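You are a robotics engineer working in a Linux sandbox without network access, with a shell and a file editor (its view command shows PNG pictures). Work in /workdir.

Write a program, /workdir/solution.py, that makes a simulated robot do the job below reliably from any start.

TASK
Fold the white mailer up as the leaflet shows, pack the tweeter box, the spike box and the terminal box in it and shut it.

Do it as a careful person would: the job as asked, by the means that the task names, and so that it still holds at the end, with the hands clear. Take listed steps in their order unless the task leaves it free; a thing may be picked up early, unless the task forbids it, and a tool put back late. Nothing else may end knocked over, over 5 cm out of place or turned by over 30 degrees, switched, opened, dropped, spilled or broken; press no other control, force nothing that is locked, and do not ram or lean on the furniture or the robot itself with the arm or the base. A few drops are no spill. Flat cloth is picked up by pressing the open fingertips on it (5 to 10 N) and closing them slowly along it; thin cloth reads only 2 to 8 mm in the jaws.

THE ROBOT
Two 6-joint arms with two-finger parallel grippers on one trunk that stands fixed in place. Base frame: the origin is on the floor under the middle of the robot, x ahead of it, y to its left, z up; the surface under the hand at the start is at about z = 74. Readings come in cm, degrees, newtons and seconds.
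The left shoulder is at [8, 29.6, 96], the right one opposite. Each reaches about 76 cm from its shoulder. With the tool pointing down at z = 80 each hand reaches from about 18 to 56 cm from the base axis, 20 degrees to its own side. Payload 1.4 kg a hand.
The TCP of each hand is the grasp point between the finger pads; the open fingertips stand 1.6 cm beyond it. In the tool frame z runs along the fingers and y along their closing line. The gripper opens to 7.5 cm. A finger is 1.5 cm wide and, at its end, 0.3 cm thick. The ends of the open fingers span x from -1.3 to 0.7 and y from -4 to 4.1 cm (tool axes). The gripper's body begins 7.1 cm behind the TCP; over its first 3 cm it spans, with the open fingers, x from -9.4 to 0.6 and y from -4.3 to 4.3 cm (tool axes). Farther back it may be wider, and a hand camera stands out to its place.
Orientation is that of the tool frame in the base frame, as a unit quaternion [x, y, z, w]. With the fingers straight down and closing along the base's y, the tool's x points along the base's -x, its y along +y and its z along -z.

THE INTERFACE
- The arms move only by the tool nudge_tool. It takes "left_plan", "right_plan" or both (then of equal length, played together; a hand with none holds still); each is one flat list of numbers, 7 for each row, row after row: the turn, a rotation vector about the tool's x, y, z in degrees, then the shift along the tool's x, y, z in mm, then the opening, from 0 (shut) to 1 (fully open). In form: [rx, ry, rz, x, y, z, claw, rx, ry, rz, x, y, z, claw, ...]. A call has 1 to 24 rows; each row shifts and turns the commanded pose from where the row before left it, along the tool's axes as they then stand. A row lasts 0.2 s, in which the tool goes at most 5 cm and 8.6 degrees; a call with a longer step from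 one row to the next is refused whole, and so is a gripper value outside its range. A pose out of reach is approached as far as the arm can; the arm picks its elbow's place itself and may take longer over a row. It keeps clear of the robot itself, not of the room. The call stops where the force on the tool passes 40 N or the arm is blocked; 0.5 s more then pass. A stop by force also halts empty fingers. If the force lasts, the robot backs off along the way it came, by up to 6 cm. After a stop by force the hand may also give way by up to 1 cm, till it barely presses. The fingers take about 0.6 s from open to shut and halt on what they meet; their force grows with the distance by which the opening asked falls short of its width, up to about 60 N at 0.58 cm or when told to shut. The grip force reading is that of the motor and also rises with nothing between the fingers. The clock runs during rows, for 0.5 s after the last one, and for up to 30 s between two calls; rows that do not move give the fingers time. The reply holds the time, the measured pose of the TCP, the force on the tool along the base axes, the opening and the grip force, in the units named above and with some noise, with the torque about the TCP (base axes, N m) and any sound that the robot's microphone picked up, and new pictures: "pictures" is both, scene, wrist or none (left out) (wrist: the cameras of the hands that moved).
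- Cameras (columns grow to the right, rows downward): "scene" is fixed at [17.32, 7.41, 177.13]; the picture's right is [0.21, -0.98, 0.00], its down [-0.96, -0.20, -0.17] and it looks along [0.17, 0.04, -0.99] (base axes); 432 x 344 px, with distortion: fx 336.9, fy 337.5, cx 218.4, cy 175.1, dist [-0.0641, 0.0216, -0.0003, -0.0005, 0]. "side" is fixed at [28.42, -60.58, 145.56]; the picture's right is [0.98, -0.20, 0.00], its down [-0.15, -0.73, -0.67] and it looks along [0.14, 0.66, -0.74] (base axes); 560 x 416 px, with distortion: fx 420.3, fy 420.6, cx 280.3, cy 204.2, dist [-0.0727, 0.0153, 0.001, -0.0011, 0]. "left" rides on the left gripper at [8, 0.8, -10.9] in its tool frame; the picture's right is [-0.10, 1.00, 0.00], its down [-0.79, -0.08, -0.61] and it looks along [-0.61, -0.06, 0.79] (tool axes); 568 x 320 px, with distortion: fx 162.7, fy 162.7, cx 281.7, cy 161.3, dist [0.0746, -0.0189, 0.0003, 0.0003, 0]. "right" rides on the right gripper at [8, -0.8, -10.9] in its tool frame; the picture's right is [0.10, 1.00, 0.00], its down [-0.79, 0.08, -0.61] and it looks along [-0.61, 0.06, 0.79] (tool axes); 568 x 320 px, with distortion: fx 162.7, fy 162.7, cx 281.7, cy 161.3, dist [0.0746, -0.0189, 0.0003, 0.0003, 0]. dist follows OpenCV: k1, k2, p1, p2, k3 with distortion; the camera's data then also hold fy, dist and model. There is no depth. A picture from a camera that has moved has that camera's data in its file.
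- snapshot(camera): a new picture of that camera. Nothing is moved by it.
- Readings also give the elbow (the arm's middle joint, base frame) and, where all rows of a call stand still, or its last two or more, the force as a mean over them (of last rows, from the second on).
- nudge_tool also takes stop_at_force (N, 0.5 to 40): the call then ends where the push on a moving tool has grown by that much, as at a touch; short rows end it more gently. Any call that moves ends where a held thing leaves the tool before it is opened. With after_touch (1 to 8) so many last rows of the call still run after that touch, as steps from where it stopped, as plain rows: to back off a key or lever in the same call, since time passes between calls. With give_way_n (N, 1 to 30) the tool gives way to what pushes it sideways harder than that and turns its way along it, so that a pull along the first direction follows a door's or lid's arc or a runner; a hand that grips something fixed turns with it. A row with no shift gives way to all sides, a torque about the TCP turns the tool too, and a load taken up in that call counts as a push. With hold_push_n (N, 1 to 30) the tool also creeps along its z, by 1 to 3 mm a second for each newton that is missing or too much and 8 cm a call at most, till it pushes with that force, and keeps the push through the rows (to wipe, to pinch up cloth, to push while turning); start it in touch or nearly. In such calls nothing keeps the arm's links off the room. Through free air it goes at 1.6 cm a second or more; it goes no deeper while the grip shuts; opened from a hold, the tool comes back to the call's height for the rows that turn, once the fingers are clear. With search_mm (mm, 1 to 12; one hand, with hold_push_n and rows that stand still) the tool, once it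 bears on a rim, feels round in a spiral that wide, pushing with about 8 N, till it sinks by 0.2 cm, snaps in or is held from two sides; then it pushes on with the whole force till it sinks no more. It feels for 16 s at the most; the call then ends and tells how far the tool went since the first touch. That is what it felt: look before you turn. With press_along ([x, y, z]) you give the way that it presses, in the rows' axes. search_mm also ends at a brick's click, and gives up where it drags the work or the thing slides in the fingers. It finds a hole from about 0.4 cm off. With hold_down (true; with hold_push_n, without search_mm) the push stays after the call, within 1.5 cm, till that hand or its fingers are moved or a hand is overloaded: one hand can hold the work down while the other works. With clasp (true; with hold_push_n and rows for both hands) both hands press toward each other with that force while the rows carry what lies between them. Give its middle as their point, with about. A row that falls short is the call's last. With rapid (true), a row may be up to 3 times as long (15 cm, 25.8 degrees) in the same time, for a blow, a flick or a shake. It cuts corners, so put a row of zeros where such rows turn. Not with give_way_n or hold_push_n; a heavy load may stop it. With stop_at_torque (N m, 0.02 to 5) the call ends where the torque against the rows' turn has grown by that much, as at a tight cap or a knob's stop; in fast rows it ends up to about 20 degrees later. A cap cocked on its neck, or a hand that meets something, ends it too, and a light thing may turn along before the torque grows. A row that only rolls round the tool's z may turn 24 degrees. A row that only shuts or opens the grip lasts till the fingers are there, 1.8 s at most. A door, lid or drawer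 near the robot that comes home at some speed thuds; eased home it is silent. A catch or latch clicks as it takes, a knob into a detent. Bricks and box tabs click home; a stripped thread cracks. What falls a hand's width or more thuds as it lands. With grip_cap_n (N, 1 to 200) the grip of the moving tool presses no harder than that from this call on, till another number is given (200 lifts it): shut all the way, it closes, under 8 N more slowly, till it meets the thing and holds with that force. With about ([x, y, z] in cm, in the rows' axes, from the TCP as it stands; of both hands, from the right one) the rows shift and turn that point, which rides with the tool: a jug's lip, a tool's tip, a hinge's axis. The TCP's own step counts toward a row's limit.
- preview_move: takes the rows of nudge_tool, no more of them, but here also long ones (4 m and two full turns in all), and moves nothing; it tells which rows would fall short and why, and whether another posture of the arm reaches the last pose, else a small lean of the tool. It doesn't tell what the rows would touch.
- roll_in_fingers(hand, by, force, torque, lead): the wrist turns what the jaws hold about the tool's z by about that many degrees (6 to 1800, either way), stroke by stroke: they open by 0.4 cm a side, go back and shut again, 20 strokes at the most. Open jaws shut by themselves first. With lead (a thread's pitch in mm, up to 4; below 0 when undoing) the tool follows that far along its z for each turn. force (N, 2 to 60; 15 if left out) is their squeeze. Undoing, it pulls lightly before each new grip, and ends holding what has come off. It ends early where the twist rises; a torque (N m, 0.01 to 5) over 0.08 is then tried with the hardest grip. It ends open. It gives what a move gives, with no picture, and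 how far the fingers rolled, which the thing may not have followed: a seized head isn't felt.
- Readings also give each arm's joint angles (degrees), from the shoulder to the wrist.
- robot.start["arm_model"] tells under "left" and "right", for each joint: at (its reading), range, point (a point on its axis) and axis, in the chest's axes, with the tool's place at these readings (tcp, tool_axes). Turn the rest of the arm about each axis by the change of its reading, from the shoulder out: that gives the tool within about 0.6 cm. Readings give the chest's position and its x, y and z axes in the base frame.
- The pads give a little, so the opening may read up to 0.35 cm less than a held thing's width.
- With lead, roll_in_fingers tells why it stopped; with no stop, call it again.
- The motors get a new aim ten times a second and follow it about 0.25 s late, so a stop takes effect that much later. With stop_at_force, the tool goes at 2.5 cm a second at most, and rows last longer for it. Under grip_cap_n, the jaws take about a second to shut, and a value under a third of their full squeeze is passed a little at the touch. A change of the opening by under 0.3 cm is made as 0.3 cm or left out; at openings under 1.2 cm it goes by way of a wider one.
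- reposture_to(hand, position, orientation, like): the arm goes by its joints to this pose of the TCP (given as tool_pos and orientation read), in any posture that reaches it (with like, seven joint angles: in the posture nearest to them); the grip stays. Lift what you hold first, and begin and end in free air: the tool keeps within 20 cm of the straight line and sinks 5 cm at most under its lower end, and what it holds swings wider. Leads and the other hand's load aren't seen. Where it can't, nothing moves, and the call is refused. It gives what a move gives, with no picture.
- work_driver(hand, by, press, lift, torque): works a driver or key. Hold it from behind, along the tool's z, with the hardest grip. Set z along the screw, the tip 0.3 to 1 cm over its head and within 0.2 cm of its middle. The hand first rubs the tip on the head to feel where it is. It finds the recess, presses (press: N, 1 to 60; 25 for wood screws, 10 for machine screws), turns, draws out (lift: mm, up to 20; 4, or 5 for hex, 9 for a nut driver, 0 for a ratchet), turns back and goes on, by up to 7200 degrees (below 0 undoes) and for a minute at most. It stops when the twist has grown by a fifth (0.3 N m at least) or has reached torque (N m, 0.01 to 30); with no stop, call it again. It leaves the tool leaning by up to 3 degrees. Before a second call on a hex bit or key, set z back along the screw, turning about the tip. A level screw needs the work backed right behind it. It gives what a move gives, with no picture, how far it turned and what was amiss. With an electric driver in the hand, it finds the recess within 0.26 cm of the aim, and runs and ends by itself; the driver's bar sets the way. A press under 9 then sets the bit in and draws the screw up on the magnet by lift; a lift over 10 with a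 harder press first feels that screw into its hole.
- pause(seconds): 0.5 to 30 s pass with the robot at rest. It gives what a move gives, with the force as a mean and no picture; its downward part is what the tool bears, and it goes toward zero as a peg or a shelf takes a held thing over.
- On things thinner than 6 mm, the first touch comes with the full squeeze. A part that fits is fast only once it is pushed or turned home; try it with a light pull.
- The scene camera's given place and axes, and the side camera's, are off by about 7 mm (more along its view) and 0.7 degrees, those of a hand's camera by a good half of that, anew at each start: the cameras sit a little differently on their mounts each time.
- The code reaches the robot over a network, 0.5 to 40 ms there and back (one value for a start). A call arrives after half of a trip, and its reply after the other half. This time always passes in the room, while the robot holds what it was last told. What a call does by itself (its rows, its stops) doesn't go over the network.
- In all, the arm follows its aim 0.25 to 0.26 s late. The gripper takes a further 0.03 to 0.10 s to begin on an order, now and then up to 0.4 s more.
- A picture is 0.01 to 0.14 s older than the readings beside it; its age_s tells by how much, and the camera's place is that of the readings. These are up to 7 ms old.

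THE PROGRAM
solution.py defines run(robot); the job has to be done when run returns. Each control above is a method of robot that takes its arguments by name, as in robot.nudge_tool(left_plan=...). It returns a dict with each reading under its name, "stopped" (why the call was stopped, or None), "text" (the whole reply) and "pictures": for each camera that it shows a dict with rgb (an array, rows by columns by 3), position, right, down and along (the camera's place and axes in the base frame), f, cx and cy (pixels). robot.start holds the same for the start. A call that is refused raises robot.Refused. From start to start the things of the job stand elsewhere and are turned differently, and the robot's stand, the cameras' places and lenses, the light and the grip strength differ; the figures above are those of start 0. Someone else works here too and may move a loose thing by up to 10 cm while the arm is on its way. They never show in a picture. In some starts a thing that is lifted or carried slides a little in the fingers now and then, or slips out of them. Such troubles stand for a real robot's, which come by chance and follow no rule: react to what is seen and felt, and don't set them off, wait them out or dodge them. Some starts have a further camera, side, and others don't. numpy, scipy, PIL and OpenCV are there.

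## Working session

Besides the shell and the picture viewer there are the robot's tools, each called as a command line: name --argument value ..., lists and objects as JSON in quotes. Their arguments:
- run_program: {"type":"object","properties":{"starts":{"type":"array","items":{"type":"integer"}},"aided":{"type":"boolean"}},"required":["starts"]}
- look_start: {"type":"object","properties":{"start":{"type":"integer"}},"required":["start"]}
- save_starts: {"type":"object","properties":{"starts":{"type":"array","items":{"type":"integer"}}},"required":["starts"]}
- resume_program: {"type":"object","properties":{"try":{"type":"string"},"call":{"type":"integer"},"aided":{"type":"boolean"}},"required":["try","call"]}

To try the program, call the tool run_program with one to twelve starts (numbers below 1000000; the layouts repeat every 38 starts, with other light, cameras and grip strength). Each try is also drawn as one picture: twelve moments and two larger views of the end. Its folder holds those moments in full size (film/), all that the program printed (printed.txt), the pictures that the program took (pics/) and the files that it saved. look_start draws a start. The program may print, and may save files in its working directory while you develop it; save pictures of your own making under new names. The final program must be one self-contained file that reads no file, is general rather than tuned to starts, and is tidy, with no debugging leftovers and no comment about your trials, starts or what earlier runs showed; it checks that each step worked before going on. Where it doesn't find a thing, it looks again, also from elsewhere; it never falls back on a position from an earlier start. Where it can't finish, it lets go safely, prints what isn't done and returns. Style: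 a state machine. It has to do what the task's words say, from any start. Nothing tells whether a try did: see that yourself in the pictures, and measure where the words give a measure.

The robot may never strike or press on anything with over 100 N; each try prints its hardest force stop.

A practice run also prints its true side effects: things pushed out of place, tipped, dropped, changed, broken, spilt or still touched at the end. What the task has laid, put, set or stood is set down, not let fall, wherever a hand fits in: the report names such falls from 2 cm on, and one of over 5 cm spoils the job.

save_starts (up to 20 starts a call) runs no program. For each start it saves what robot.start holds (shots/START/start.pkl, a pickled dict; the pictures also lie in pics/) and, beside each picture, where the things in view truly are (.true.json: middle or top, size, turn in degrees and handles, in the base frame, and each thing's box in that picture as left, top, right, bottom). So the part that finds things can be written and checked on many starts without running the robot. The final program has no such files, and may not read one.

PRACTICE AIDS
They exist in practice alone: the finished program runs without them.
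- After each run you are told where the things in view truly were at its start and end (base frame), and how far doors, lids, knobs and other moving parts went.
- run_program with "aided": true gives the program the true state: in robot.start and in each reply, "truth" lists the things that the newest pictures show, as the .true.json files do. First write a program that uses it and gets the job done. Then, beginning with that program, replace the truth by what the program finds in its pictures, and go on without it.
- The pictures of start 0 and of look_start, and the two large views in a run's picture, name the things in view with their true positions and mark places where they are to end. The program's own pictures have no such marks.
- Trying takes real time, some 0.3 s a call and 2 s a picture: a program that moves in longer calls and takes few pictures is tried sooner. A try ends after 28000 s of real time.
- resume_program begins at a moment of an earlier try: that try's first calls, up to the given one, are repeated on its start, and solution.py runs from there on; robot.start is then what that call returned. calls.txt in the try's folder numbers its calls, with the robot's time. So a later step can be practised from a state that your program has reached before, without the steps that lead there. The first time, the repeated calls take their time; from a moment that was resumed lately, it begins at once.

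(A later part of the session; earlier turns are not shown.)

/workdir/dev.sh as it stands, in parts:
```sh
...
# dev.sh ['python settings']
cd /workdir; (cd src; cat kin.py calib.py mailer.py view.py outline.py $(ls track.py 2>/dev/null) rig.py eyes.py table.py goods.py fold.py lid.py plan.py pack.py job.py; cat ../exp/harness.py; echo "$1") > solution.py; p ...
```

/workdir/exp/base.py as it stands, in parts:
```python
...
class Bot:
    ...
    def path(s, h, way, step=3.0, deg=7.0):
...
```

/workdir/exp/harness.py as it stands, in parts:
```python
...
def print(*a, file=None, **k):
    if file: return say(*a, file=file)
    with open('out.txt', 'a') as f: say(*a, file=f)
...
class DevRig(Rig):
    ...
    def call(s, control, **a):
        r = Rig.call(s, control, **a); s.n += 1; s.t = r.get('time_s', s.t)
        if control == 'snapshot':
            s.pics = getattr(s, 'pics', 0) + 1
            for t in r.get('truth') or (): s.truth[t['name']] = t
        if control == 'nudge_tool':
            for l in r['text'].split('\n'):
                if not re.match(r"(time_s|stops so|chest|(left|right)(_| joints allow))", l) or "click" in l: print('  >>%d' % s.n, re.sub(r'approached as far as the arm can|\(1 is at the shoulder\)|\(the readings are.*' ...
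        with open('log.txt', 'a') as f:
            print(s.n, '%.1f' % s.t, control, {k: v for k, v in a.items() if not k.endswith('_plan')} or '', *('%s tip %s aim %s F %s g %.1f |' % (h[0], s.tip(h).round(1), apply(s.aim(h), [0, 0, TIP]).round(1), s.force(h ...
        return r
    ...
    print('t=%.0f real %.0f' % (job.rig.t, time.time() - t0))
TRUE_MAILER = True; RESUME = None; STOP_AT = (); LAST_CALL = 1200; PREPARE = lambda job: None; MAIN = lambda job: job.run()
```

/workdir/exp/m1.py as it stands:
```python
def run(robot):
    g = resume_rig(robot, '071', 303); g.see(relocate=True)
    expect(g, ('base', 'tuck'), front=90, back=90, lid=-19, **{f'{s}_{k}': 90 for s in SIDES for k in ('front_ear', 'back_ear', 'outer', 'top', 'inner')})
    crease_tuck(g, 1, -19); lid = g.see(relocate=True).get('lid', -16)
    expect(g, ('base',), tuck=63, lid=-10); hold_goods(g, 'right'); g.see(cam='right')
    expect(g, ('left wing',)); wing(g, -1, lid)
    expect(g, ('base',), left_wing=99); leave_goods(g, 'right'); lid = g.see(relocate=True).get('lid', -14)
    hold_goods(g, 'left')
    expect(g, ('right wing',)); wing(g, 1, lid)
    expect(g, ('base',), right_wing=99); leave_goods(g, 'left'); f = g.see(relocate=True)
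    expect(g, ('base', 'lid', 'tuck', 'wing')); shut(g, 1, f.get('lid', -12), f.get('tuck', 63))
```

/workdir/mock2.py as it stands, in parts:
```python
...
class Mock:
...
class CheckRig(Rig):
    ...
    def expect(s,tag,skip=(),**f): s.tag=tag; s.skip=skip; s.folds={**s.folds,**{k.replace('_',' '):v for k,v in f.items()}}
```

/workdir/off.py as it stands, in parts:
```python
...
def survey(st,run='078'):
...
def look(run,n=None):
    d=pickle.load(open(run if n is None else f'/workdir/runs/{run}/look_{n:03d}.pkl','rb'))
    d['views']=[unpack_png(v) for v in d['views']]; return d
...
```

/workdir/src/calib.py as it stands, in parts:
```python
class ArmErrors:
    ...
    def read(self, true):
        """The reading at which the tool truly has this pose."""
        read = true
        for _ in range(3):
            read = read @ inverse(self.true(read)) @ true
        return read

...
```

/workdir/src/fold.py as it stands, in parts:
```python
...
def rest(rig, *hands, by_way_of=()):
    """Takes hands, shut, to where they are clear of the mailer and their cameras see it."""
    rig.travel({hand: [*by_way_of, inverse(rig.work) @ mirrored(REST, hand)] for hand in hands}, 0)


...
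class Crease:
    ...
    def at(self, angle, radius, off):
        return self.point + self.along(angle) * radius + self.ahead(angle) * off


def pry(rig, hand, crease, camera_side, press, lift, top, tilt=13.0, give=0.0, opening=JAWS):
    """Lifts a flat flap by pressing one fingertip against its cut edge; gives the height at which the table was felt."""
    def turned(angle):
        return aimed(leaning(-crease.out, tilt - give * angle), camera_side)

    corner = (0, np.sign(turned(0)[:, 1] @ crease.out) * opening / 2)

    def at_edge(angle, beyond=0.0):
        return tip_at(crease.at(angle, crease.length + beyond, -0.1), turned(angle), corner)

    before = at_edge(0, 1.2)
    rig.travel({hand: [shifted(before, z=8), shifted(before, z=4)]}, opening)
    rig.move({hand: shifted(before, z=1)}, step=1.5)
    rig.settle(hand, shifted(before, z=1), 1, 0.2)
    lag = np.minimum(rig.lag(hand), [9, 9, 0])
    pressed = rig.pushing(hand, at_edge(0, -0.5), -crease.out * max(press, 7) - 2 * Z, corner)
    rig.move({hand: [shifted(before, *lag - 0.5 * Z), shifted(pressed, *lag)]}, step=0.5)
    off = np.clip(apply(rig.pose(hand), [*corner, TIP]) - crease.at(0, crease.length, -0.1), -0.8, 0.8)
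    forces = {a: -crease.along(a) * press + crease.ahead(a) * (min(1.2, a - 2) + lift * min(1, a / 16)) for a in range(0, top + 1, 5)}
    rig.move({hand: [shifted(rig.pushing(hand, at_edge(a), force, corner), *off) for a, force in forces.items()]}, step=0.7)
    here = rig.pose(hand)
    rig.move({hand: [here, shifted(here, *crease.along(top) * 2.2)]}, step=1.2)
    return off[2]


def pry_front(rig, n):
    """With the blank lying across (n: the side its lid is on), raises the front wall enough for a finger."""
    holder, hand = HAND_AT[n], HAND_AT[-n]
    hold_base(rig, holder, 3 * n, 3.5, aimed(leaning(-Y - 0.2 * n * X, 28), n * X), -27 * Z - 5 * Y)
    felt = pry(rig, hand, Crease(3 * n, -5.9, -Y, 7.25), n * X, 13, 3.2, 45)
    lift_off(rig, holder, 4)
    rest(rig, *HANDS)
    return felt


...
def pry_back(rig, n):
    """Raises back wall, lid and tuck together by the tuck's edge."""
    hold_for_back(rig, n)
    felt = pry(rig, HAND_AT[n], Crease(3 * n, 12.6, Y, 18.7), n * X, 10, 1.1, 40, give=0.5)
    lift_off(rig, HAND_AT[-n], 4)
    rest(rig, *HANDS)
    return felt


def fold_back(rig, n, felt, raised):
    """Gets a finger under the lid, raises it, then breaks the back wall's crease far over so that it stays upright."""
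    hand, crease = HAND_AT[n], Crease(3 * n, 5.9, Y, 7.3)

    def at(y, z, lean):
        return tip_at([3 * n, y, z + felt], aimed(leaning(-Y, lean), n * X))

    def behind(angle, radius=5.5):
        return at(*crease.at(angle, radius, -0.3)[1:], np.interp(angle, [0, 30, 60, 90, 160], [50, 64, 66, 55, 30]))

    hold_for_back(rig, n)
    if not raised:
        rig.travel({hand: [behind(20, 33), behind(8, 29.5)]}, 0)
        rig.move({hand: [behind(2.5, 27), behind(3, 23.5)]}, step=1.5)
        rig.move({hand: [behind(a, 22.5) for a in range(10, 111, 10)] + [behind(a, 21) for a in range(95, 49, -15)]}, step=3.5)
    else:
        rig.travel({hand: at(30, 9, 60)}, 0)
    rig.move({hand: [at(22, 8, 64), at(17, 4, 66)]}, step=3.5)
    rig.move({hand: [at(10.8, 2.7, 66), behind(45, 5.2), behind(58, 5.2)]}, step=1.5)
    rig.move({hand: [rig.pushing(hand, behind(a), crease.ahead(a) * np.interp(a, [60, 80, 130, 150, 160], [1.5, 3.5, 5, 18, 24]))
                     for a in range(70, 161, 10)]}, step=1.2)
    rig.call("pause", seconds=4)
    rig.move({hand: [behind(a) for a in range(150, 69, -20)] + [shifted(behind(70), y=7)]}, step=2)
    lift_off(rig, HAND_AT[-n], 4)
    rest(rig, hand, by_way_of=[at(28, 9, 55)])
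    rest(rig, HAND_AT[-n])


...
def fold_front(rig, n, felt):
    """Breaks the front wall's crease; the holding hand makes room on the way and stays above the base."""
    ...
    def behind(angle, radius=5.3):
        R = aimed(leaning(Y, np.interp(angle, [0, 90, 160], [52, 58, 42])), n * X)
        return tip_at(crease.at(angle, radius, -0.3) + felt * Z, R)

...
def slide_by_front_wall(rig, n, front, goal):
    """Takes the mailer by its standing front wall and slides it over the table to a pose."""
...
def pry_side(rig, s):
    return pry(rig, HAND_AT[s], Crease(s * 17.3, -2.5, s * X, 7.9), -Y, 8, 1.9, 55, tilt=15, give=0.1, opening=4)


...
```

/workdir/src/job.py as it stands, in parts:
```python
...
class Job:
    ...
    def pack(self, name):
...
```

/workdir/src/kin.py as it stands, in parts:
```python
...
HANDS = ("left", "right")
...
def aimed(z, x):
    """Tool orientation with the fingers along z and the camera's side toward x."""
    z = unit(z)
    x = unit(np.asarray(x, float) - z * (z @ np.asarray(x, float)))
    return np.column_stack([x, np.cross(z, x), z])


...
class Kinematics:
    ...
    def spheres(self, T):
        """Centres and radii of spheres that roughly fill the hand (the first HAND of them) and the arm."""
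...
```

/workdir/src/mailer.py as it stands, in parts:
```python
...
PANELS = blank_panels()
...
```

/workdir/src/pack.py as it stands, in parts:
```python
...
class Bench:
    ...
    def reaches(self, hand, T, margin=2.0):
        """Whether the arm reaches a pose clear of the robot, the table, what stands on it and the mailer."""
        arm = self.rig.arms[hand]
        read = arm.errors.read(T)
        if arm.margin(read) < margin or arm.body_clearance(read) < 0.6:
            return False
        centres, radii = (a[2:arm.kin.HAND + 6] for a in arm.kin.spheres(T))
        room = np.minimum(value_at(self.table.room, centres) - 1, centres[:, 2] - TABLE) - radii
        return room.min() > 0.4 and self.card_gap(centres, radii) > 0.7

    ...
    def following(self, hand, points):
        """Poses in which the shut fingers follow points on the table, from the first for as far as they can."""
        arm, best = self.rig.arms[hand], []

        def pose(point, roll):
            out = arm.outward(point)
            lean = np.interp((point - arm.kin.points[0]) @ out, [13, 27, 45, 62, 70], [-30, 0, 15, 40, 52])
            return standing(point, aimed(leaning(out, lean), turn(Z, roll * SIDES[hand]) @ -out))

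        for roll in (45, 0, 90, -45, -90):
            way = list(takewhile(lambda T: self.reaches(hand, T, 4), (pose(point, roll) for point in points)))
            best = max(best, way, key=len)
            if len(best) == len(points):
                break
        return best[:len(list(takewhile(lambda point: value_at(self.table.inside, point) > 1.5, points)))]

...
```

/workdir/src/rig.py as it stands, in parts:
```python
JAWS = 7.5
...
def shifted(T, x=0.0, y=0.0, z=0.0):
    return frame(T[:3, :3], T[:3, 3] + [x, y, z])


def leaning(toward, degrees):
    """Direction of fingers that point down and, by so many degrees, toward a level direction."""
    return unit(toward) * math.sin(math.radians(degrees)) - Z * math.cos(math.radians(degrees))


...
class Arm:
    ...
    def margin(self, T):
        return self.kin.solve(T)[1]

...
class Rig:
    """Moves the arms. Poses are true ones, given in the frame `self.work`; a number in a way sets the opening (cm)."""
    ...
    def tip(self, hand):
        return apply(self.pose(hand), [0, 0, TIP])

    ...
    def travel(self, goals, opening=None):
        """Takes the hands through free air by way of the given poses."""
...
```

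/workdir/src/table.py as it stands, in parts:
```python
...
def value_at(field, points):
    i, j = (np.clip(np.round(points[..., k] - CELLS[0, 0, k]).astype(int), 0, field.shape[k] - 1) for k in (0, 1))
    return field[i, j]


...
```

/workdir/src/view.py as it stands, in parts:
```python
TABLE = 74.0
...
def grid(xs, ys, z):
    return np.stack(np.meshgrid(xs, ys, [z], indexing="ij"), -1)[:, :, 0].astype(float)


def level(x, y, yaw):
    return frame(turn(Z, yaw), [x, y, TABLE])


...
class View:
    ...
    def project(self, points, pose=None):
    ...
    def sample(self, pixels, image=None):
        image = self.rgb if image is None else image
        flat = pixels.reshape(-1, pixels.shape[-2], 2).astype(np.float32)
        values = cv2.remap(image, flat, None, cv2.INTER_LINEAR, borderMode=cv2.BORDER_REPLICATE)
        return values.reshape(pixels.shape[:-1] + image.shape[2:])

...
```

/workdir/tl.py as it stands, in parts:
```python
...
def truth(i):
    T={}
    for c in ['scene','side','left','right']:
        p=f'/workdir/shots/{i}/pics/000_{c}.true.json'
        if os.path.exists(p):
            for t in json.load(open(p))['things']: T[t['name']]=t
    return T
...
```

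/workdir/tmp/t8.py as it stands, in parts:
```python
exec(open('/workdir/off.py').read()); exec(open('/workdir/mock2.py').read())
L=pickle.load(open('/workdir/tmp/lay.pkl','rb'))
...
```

```bash
cd /workdir; python3 - <<'E'
def sub(f,a,b,c=1):
    s=open(f).read(); assert a in s,(f,a); open(f,'w').write(s.replace(a,b,c))
sub('src/pack.py','''        for roll in (45, 0, 90, -45, -90):''','''        inside = value_at(self.table.inside, np.array(points))
        least = np.minimum.accumulate(inside)
        onto_the_edge = (least < 1.5) & (inside > np.maximum(least + 1, -1.5))
        points = points[:np.argmax(np.r_[onto_the_edge, True])]
        for roll in (45, 0, 90, -45, -90):''')
sub('src/pack.py','''        return best[:len(list(takewhile(lambda point: value_at(self.table.inside, point) > 1.5, points)))]''','''        return best''')
sub('src/fold.py','n * X, 13, 3.2, 45)','n * X, 13, 3.2, 45, 0.7)')
sub('src/fold.py','n * X, 10, 1.1, 40, give=0.5)','n * X, 10, 1.1, 40, 0.7)')
sub('src/fold.py','-Y, 8, 1.9, 55, tilt=15, give=0.1, opening=4)','-Y, 8, 1.9, 55, 0.1, tilt=15, opening=4)')
sub('src/fold.py','top, tilt=13.0, give=0.0, opening=JAWS)','top, give, tilt=7.0, opening=JAWS)')
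sub('exp/harness.py',"'%s tip %s aim %s F %s g %.1f |' % (h[0], s.tip(h).round(1),","'%s tip %s z %s aim %s F %s g %.1f |' % (h[0], s.tip(h).round(1), np.degrees(np.arcsin(s.pose(h)[:2, 2])).round(0),")
sub('exp/harness.py',"r = Rig.call(s, control, **a); s.n += 1;","r = Rig.call(s, control, **a); s.n += control != 'preview_move' or COUNT_PREVIEWS;")
sub('exp/harness.py',"        with open('log.txt', 'a') as f:","        if control == 'preview_move': return r\n        with open('log.txt', 'a') as f:")
sub('exp/harness.py',"TRUE_MAILER = True;","COUNT_PREVIEWS = True; TRUE_MAILER = True;")
E
python3 tmp/t8.py 23 30 | sed 's/ park / p/g; s/, /,/g; s/array//g'; grep -c . runs/083_start0/calls.txt; head -5 runs/083_start0/calls.txt | cut -c1-150;  tail -2 runs/083_start0/calls.txt | cut -c1-150; for n in -1 1; do python3 tmp/m1.py $n 40 40; done
```

```text
23 n=-1 ax 41.0 room 7.5 | sp pr | te pr | te pl  drag 14 [(9,24),(-15,-6)] 3s p49
30 n=-1 ax 40.0 room 4.5 | sp draw r | tw pl  drag 14 [(-9,24),(15,-6)] 2s p23
521
1 1.8 s nudge_tool
2 1.8 s preview_move
3 1.8 s preview_move
4 1.8 s preview_move
5 1.9 s preview_move
520 5.7 s preview_move
521 5.8 s preview_move
  !! pry_front arms gap -3.3
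  !! pry_front arms gap -3.3
  !! pry_front arms gap -1.6
  !! fold_front near call 38 l plate-lid -0.1 r2
  !! fold_front near call 39 l plate-lid -0.1 r0
  !! fold_front near call 42 l plate-lid -0.0 r0
  !! ear 1 -1 near call 58 r finger-front -0.1 r18
  !! ear 1 -1 near call 59 r finger-front 0.1 r0
  !! ear 1 1 near call 62 r cam-right wing 0.0 r3
  !! ear 1 1 near call 63 r cam-right wing -0.1 r0; r finger-back -0.1 r18
  !! ear 1 1 near call 64 r finger-back 0.1 r1; r plate-right wing 0.5 r0
  !! ear -1 -1 near call 74 l finger-front -0.1 r18
  !! ear -1 -1 near call 75 l finger-front 0.1 r0
  !! ear -1 1 near call 78 l cam-left wing 0.0 r3
  !! ear -1 1 near call 79 l cam-left wing -0.1 r0; l finger-back -0.1 r18
  !! ear -1 1 near call 80 l finger-back 0.1 r1; l plate-left wing 0.5 r0
  !! roll near call 94 r finger-table 0.1 r4
  !! roll arms gap -0.7
  !! roll near call 97 r finger-right front ear 0.0 r7
  !! roll arms gap -0.7
  !! roll near call 98 r finger-right front ear -0.1 r0
  !! lock arms gap -0.7
  !! lock near call 99 r finger-right front ear -0.1 r3; r finger-right back ear -0.1 r6
  !! lock near call 100 r finger-right front ear 0.2 r0; r finger-right back ear -0.0 r0
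  !! lock near call 101 r finger-right front ear 0.2 r0; r finger-right back ear -0.0 r0
  !! lock near call 102 r finger-right front ear 0.2 r0; r finger-right back ear -0.0 r0
  !! lock near call 103 r finger-right front ear 0.2 r0; r finger-right back ear -0.0 r0
  !! lock near call 104 r finger-right front ear 0.2 r0; r finger-right back ear -0.0 r0
  !! lock near call 105 r finger-right front ear 0.2 r0; r finger-right back ear -0.0 r0
  !! lock near call 106 r finger-right front ear 0.2 r0; r finger-right back ear -0.0 r0
  !! lock near call 107 r finger-right front ear -0.1 r0; r finger-right back ear -0.1 r0
  !! roll near call 121 l finger-table 0.1 r4
  !! roll arms gap -0.7
  !! roll near call 124 l finger-left front ear 0.0 r7
  !! roll arms gap -0.7
  !! roll near call 125 l finger-left front ear -0.1 r0
  !! lock arms gap -0.7
  !! lock near call 126 l finger-left front ear -0.1 r3; l finger-left back ear -0.1 r6
  !! lock near call 127 l finger-left front ear 0.2 r0; l finger-left back ear -0.0 r0
  !! lock near call 128 l finger-left front ear 0.2 r0; l finger-left back ear -0.0 r0
  !! lock near call 129 l finger-left front ear 0.2 r0; l finger-left back ear -0.0 r0
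  !! lock near call 130 l finger-left front ear 0.2 r0; l finger-left back ear -0.0 r0
  !! lock near call 131 l finger-left front ear 0.2 r0; l finger-left back ear -0.0 r0
  !! lock near call 132 l finger-left front ear 0.2 r0; l finger-left back ear -0.0 r0
  !! lock near call 133 l finger-left front ear 0.2 r0; l finger-left back ear -0.0 r0
  !! lock near call 134 l finger-left front ear -0.1 r0; l finger-left back ear -0.1 r0
  !! wing near call 153 l finger-lid -0.1 r13; l finger-tuck 0.1 r14
  !! wing near call 154 l finger-lid -0.1 r1; l finger-tuck 0.5 r0
  !! wing near call 162 r finger-lid -0.1 r13; r finger-tuck 0.1 r14
  !! wing near call 163 r finger-lid -0.1 r1; r finger-tuck 0.5 r0
174 358.1999999999999
  !! pry_front arms gap -3.2
  !! pry_front arms gap -3.2
  !! pry_front arms gap -1.6
  !! fold_front near call 38 r plate-lid -0.1 r2
  !! fold_front near call 39 r plate-lid -0.1 r0
  !! fold_front near call 42 r plate-lid -0.0 r0
  !! ear 1 -1 near call 58 r finger-front -0.1 r18
  !! ear 1 -1 near call 59 r finger-front 0.1 r0
  !! ear 1 1 near call 62 r cam-right wing 0.0 r3
  !! ear 1 1 near call 63 r cam-right wing -0.1 r0; r finger-back -0.1 r18
  !! ear 1 1 near call 64 r finger-back 0.1 r1; r plate-right wing 0.5 r0
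  !! ear -1 -1 near call 74 l finger-front -0.1 r18
  !! ear -1 -1 near call 75 l finger-front 0.1 r0
  !! ear -1 1 near call 78 l cam-left wing 0.0 r3
  !! ear -1 1 near call 79 l cam-left wing -0.1 r0; l finger-back -0.1 r18
  !! ear -1 1 near call 80 l finger-back 0.1 r1; l plate-left wing 0.5 r0
  !! roll near call 94 r finger-table 0.1 r4
  !! roll arms gap -0.7
  !! roll near call 97 r finger-right front ear 0.0 r7
  !! roll arms gap -0.7
  !! roll near call 98 r finger-right front ear -0.1 r0
  !! lock arms gap -0.7
  !! lock near call 99 r finger-right front ear -0.1 r3; r finger-right back ear -0.1 r6
  !! lock near call 100 r finger-right front ear 0.2 r0; r finger-right back ear -0.0 r0
  !! lock near call 101 r finger-right front ear 0.2 r0; r finger-right back ear -0.0 r0
  !! lock near call 102 r finger-right front ear 0.2 r0; r finger-right back ear -0.0 r0
  !! lock near call 103 r finger-right front ear 0.2 r0; r finger-right back ear -0.0 r0
  !! lock near call 104 r finger-right front ear 0.2 r0; r finger-right back ear -0.0 r0
  !! lock near call 105 r finger-right front ear 0.2 r0; r finger-right back ear -0.0 r0
  !! lock near call 106 r finger-right front ear 0.2 r0; r finger-right back ear -0.0 r0
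  !! lock near call 107 r finger-right front ear -0.1 r0; r finger-right back ear -0.1 r0
  !! roll near call 121 l finger-table 0.1 r4
  !! roll arms gap -0.7
  !! roll near call 124 l finger-left front ear 0.0 r7
  !! roll arms gap -0.7
  !! roll near call 125 l finger-left front ear -0.1 r0
  !! lock arms gap -0.7
  !! lock near call 126 l finger-left front ear -0.1 r3; l finger-left back ear -0.1 r6
  !! lock near call 127 l finger-left front ear 0.2 r0; l finger-left back ear -0.0 r0
  !! lock near call 128 l finger-left front ear 0.2 r0; l finger-left back ear -0.0 r0
  !! lock near call 129 l finger-left front ear 0.2 r0; l finger-left back ear -0.0 r0
  !! lock near call 130 l finger-left front ear 0.2 r0; l finger-left back ear -0.0 r0
  !! lock near call 131 l finger-left front ear 0.2 r0; l finger-left back ear -0.0 r0
  !! lock near call 132 l finger-left front ear 0.2 r0; l finger-left back ear -0.0 r0
  !! lock near call 133 l finger-left front ear 0.2 r0; l finger-left back ear -0.0 r0
  !! lock near call 134 l finger-left front ear -0.1 r0; l finger-left back ear -0.1 r0
  !! wing near call 153 l finger-lid -0.1 r13; l finger-tuck 0.1 r14
  !! wing near call 154 l finger-lid -0.1 r1; l finger-tuck 0.5 r0
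  !! wing near call 162 r finger-lid -0.1 r13; r finger-tuck 0.1 r14
  !! wing near call 163 r finger-lid -0.1 r1; r finger-tuck 0.5 r0
174 358.1999999999999
```

```bash
cd /workdir; sed -n 261,275p runs/079_start21/log.txt | cut -c1-150; sed -n 255,266p runs/079_start30/log.txt | cut -c1-150; cat mont.py; ls runs/079_start21/film; sed -n '260p;266p;275p' runs/079_start21/calls.txt
```

```text
261 347.1 nudge_tool  l tip [ 3.5 -2.2  6.2] aim [ 3.  -2.6  4.5] F [0. 0. 1.] g 0.0 |
262 348.2 nudge_tool  l tip [ 3.4 -2.1  2.8] aim [ 3.  -2.6  1.3] F [-0. -1.  1.] g 0.0 |
263 348.9 nudge_tool  l tip [ 3.4 -2.6  1. ] aim [ 2.5 -3.  -0.2] F [ 2. -0.  1.] g 0.0 |
264 352.7 nudge_tool  l tip [ 3.2 -3.5  0. ] aim [ 5.4 -7.9 -5.5] F [ 0. -2. 21.] g 0.0 |
265 355.2 nudge_tool  r tip [ 2.5 35.3  5.1] aim [ 3.  35.2  4. ] F [ 1. -1.  1.] g 0.0 |
266 357.1 nudge_tool  r tip [ 2.2 29.8  1.7] aim [ 3.  29.4  1.2] F [-1.  1. -1.] g 0.0 |
267 362.4 nudge_tool  r tip [ 2.6  7.4 21.2] aim [ 3.   7.1 21. ] F [ 1.  1. -1.] g 0.0 |
268 364.0 nudge_tool  r tip [ 2.8 19.6 16.6] aim [ 3.  19.6 16.1] F [ 2. -1. -1.] g 0.0 |
269 365.5 nudge_tool  r tip [ 2.5 17.1  5.2] aim [ 3.  17.   4.1] F [-0.  0.  0.] g 0.0 |
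270 367.5 nudge_tool  r tip [2.6 9.4 4.1] aim [3.  8.9 4.5] F [-2.  3. -2.] g 0.0 |
271 371.6 nudge_tool  r tip [3.  1.3 2.8] aim [ 6.1  3.3 -3.8] F [-0. 10. 22.] g 0.0 |
272 376.2 pause {'seconds': 4}
273 379.9 nudge_tool  r tip [ 2.6 15.2  5.9] aim [ 3.  15.1  5.3] F [ 3. -2.  2.] g 0.0 |
274 381.9 nudge_tool  l tip [ 4.3 -3.3  4.7] aim [ 3.2 -3.5  4. ] F [-0.  0. -1.] g 0.0 |
275 384.8 nudge_tool  r tip [ 4.7 33.3 19.8] aim [ 5.  33.3 19.4] F [-2.  0. -0.] g 0.0 |
255 377.2 nudge_tool  l tip [-2.4  1.9  5.2] aim [-3.   2.2  4.3] F [-1.  1.  1.] g 0.0 |
256 378.3 nudge_tool  l tip [-2.5  2.   2. ] aim [-3.   2.2  1.1] F [-1.  1.  1.] g 0.0 |
257 379.0 nudge_tool  l tip [-3.   2.4  1. ] aim [-3.5  2.4  0.2] F [0. 0. 0.] g 0.0 |
258 381.8 nudge_tool  l tip [-3.2  2.3  0.1] aim [-5.1  3.3 -5.1] F [-1.  3. 18.] g 0.0 |
259 383.9 nudge_tool  r tip [ -2.4 -15.1   1.8] aim [ -3.  -14.9   1.1] F [1. 0. 1.] g 0.0 |
260 384.7 nudge_tool  r tip [ -3.2 -14.8   1. ] aim [ -3.6 -14.6   0.4] F [ 0. -0.  1.] g 0.0 |
261 389.0 nudge_tool  r tip [-3.6 -2.5  3.3] aim [-3.8 -1.9  2.2] F [-2. -6.  4.] g 0.0 |
262 391.8 nudge_tool  l tip [-2.9  3.5 15.6] aim [-3.2  3.3 16.1] F [-1. -1. -1.] g 0.0 |
263 393.7 nudge_tool  r tip [-4.5 -2.4 -0.1] aim [-5.6 -3.7 -3.3] F [-1. -5. 12.] g 0.0 |
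264 397.3 pause {'seconds': 3}
265 400.0 nudge_tool  r tip [ -3.1 -12.8   5.5] aim [ -3. -13.   5.] F [-0.  1.  1.] g 0.0 |
266 402.2 nudge_tool  r tip [ -3.2 -26.2  19.4] aim [ -3.  -26.1  19.4] F [-0. -1. -1.] g 0.0 |
"""mont.py RUN cam x0,y0,x1,y1|all scale cols [first:last]"""
import sys,glob,cv2,numpy as np,os
d=sorted(glob.glob(f'/workdir/runs/{sys.argv[1]}*'))[-1] if sys.argv[1]!='L' else sorted(glob.glob('/workdir/runs/*'))[-1]
fs=sorted(f for c in sys.argv[2].split(',') for f in (glob.glob(f'{d}/pics/*_{c}.png') if c!='film' else glob.glob(f'{d}/film/*.png')))
if len(sys.argv)>6:
    a=sys.argv[6]; fs=eval(f'fs[{a}]') if ':' in a else [fs[int(k)] for k in a.split(',')]
sc=float(sys.argv[4]);cols=int(sys.argv[5]);ims=[]
for f in fs:
    im=cv2.imread(f)
    if 'left.' in f or 'right.' in f: im=im[::-1,::-1]
    if sys.argv[3]!='all': x0,y0,x1,y1=map(int,sys.argv[3].split(',')); im=im[y0:y1,x0:x1]
    im=cv2.resize(im,None,fx=sc,fy=sc,interpolation=cv2.INTER_CUBIC); cv2.putText(im,os.path.basename(f)[:-4],(3,14),0,.45,(0,0,255),1); ims.append(im)
H=max(i.shape[0] for i in ims);W=max(i.shape[1] for i in ims)
ims=[np.pad(i,((0,H-i.shape[0]),(0,W-i.shape[1]),(0,0))) for i in ims]
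while len(ims)%cols: ims.append(ims[0]*0)
o=np.vstack([np.hstack(ims[k:k+cols]) for k in range(0,len(ims),cols)]); cv2.imwrite('/workdir/tmp/a.png',o); print(d,len(fs),o.shape)
00_0s.png
01_34s.png
02_79s.png
03_112s.png
04_150s.png
05_202s.png
06_246s.png
07_319s.png
08_408s.png
09_440s.png
10_490s.png
11_516s.png
260 344.3 s snapshot
266 357.1 s nudge_tool
275 384.8 s nudge_tool
```

```bash
cd /workdir; python3 - <<'E'
import cv2,numpy as np
a=cv2.imread('runs/079_start21/film/08_408s.png'); print(a.shape)
import glob
f=sorted(glob.glob('runs/079_start21/pics/*_scene.png'))[-1]; b=cv2.imread(f); c=cv2.imread(f.replace('scene','side')) if False else cv2.imread(sorted(glob.glob('runs/079_start21/pics/*_side.png'))[-1])
h=416; ims=[cv2.resize(i,None,fx=h/i.shape[0],fy=h/i.shape[0]) for i in (a,b,c)]
cv2.imwrite('tmp/a.png',np.hstack(ims))
E
```

```text
(400, 640, 3)
```

View /workdir/tmp/a.png

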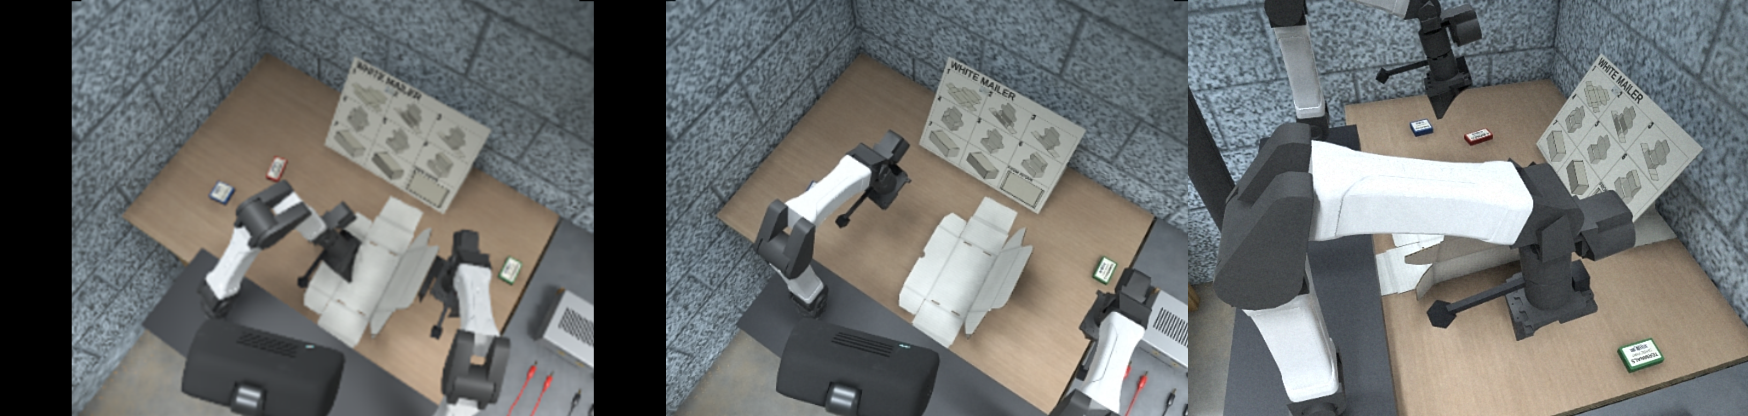

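```bash
cd /workdir; cat > tmp/c1.py <<'E'
exec(open('/workdir/off.py').read())
ims=[]
for st in (21,0,30):
    g,e,F,H,B,G=survey(st) if os.path.exists(f'/workdir/runs/078_start{st}/views.pkl') else (None,)*6
    if g is None: F=[v for v in look('079_start21',58)['views'] if v.camera in('scene','side')]
    v=F[0]; P=grid(np.arange(95,0,-.4),np.arange(-20,-85,-.4),TABLE)
    im=v.sample(v.project(P))[...,::-1].clip(0,255).astype(np.uint8).copy()
    for y in range(-30,-85,-10): cv2.line(im,(int((-20-y)/.4),0),(int((-20-y)/.4),8),(0,0,255)); cv2.putText(im,str(-y),(int((-20-y)/.4)-8,20),0,.35,(0,0,255))
    for x in range(10,95,10): cv2.putText(im,str(x),(0,int((95-x)/.4)),0,.35,(0,0,255))
    ims.append(cv2.resize(im,None,fx=2,fy=2)); print(v.pose[:3,3])
cv2.imwrite('/workdir/tmp/a.png',np.hstack(ims))
for st in (21,0,30,3):
    print(st,[(n,t['centre'],t.get('size')) for n,t in tl.truth(st).items() if not re.search('mailer|box',n)])
E
python3 tmp/c1.py
```

```text
[ -2.34  -7.22 213.59]
[ 16.72   6.75 175.41]
[ 61.4  -24.2  178.15]
21 []
0 []
30 []
3 []
```

View /workdir/tmp/a.png

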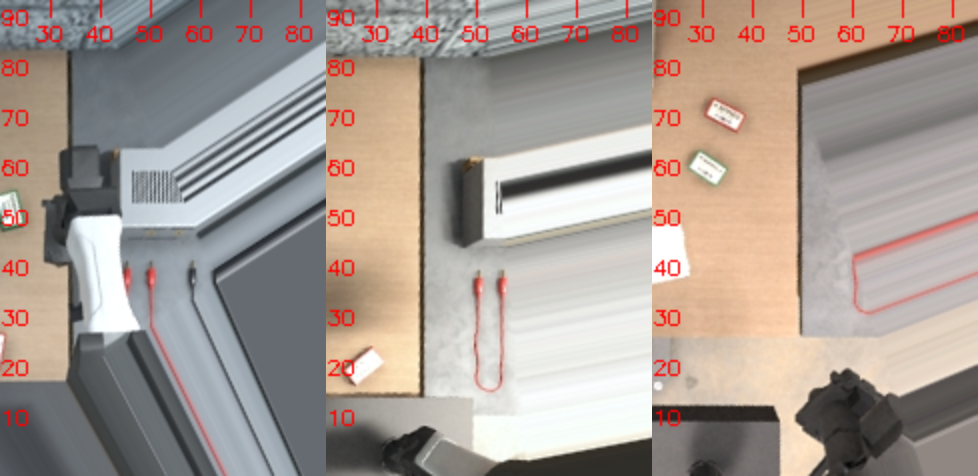

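```bash
cd /workdir; python3 - <<'E'
def sub(f,a,b,c=1):
    s=open(f).read(); assert a in s,(f,a); open(f,'w').write(s.replace(a,b,c))
sub('src/fold.py',"aimed(leaning(-Y - 0.2 * n * X, 28), n * X), -27 * Z - 5 * Y)","aimed(leaning(-Y - 0.2 * n * X, 38), n * X), -27 * Z - 5 * Y)")
sub('src/fold.py','n * X, 13, 3.2, 45, 0.7)','n * X, 13, 3.2, 40, 0.6)')
sub('src/fold.py',"rig.travel({hand: [behind(20, 33), behind(8, 29.5)]}, 0)","rig.travel({hand: [shifted(behind(2.5, 27), z=9), shifted(behind(2.5, 27.5), z=3)]}, 0)")
sub('src/fold.py',"rest(rig, hand, by_way_of=[at(28, 9, 55)])","rest(rig, hand, by_way_of=[at(26, 9, 50)])")
sub('src/fold.py',"rig.travel({hand: at(30, 9, 60)}, 0)","rig.travel({hand: at(28, 9, 55)}, 0)")
sub('src/pack.py',"""        room = np.minimum(value_at(self.table.room, centres) - 1, centres[:, 2] - TABLE) - radii
""","""        beside = np.maximum(centres[:, 1] - self.table.right + 6.5, centres[:, 2] - TABLE - 8)
        room = np.min([value_at(self.table.room, centres) - 1, centres[:, 2] - TABLE, beside], 0) - radii
""")
E
cat > tmp/m3.py <<'E'
exec(open('/workdir/off.py').read()); exec(open('/workdir/mock2.py').read())
class R2(CheckRig):
    def play(s,plans,**o):
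        for h,p in plans.items():
            for T,_ in p:
                c,r=s.arms[h].kin.spheres(T); y=np.abs(c[:22,1]-s.work[1,3])+r[:22]; lo=c[:22,2]-r[:22]<82.5
                e=s.ext.setdefault((s.tag,h[0]),[0,0,99]); e[0]=max(e[0],y.max()); e[1]=max(e[1],y[lo].max() if lo.any() else 0); e[2]=min(e[2],s.arms[h].margin(T))
        return CheckRig.play(s,plans,**o)
    def say(s,*a):
        if 'near call' not in a[0]: print('  !!',s.tag,*a)
for n,ax,ay in ((1,38,3),(1,38,10),(1,42,10),(-1,36,-3),(-1,42,-5)):
    g=R2(Mock(28)); g.ext={}; g.work=level(ax,ay,90+90*n); rest(g,*HANDS); g.ext={}; print(n,ax,ay)
    g.expect('pf',('front',)); pry_front(g,n)
    g.expect('pb',('tuck','lid','wing'),front=20); pry_back(g,n)
    g.expect('fb',('tuck','lid','wing','back')); fold_back(g,n,0,False)
    g.expect('ff',('front',),back=85,lid=-19); fold_front(g,n,0)
    g.expect('sw',('front',),front=88); g.skip=tuple(PANELS); slide_by_front_wall(g,n,88,level(40,0,-90))
    print('  ',' '.join('%s%s %.0f/%.0f m%.0f'%(*k,*v) for k,v in g.ext.items()))
E
python3 tmp/m3.py
```

```text
1 38 3
   pfr 37/14 m29 pfl 31/16 m29 pbl 31/13 m29 pbr 37/34 m24 fbl 31/13 m29 fbr 54/54 m21 ffr 41/7 m15 ffl 37/34 m29 swr 34/9 m21
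1 38 10
  !! sw arms gap -0.4
  !! sw margin right -5.3 row 3 [ 59.92  75.56  13.78  82.91 102.32  59.15]
  !! sw arms gap -0.7
  !! sw margin right -3.8 row 0 [ 59.94  74.54  18.79  78.92 102.33  59.17]
  !! sw arms gap 0.1
  !! sw margin right -1.1 row 0 [ 59.98  71.44  31.11  69.71 102.33  59.21]
  !! sw arms gap 0.2
  !! sw margin right -0.4 row 0 [ 59.96  70.48  33.02  68.62 102.25  58.63]
   pfr 44/15 m29 pfl 24/16 m29 pbl 24/13 m29 pbr 44/34 m16 fbl 24/13 m29 fbr 53/53 m23 ffr 47/7 m3 ffl 38/36 m27 swr 34/16 m-5
1 42 10
  !! ff margin right -0.3 row 15 [44.51 72.03 33.11 72.9  87.18 44.57]
  !! ff margin right -2.1 row 3 [44.49 72.42 27.78 77.84 87.18 44.55]
  !! sw margin right -15.0 row 3 [ 56.33  76.14  13.78  81.56 101.85  55.52]
  !! sw margin right -13.5 row 0 [ 56.35  77.53  13.78  80.18 101.85  55.54]
  !! sw margin right -10.9 row 0 [ 56.39  80.33  13.78  77.37 101.86  55.57]
  !! sw margin right -10.2 row 0 [ 56.38  80.31  13.78  77.27 101.77  55.01]
   pfr 44/15 m29 pfl 24/16 m29 pbl 24/13 m29 pbr 44/34 m12 fbl 24/13 m29 fbr 53/53 m23 ffr 46/7 m-2 ffl 38/36 m24 swr 34/16 m-15
-1 36 -3
   pfl 37/14 m29 pfr 31/16 m29 pbr 31/13 m29 pbl 37/34 m25 fbr 31/13 m29 fbl 54/54 m22 ffl 42/7 m17 ffr 37/34 m29 swl 34/9 m23
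-1 42 -5
   pfl 39/14 m29 pfr 29/16 m27 pbr 29/13 m29 pbl 39/34 m18 fbr 29/13 m29 fbl 54/54 m22 ffl 41/7 m2 ffr 36/34 m29 swl 34/11 m4
```

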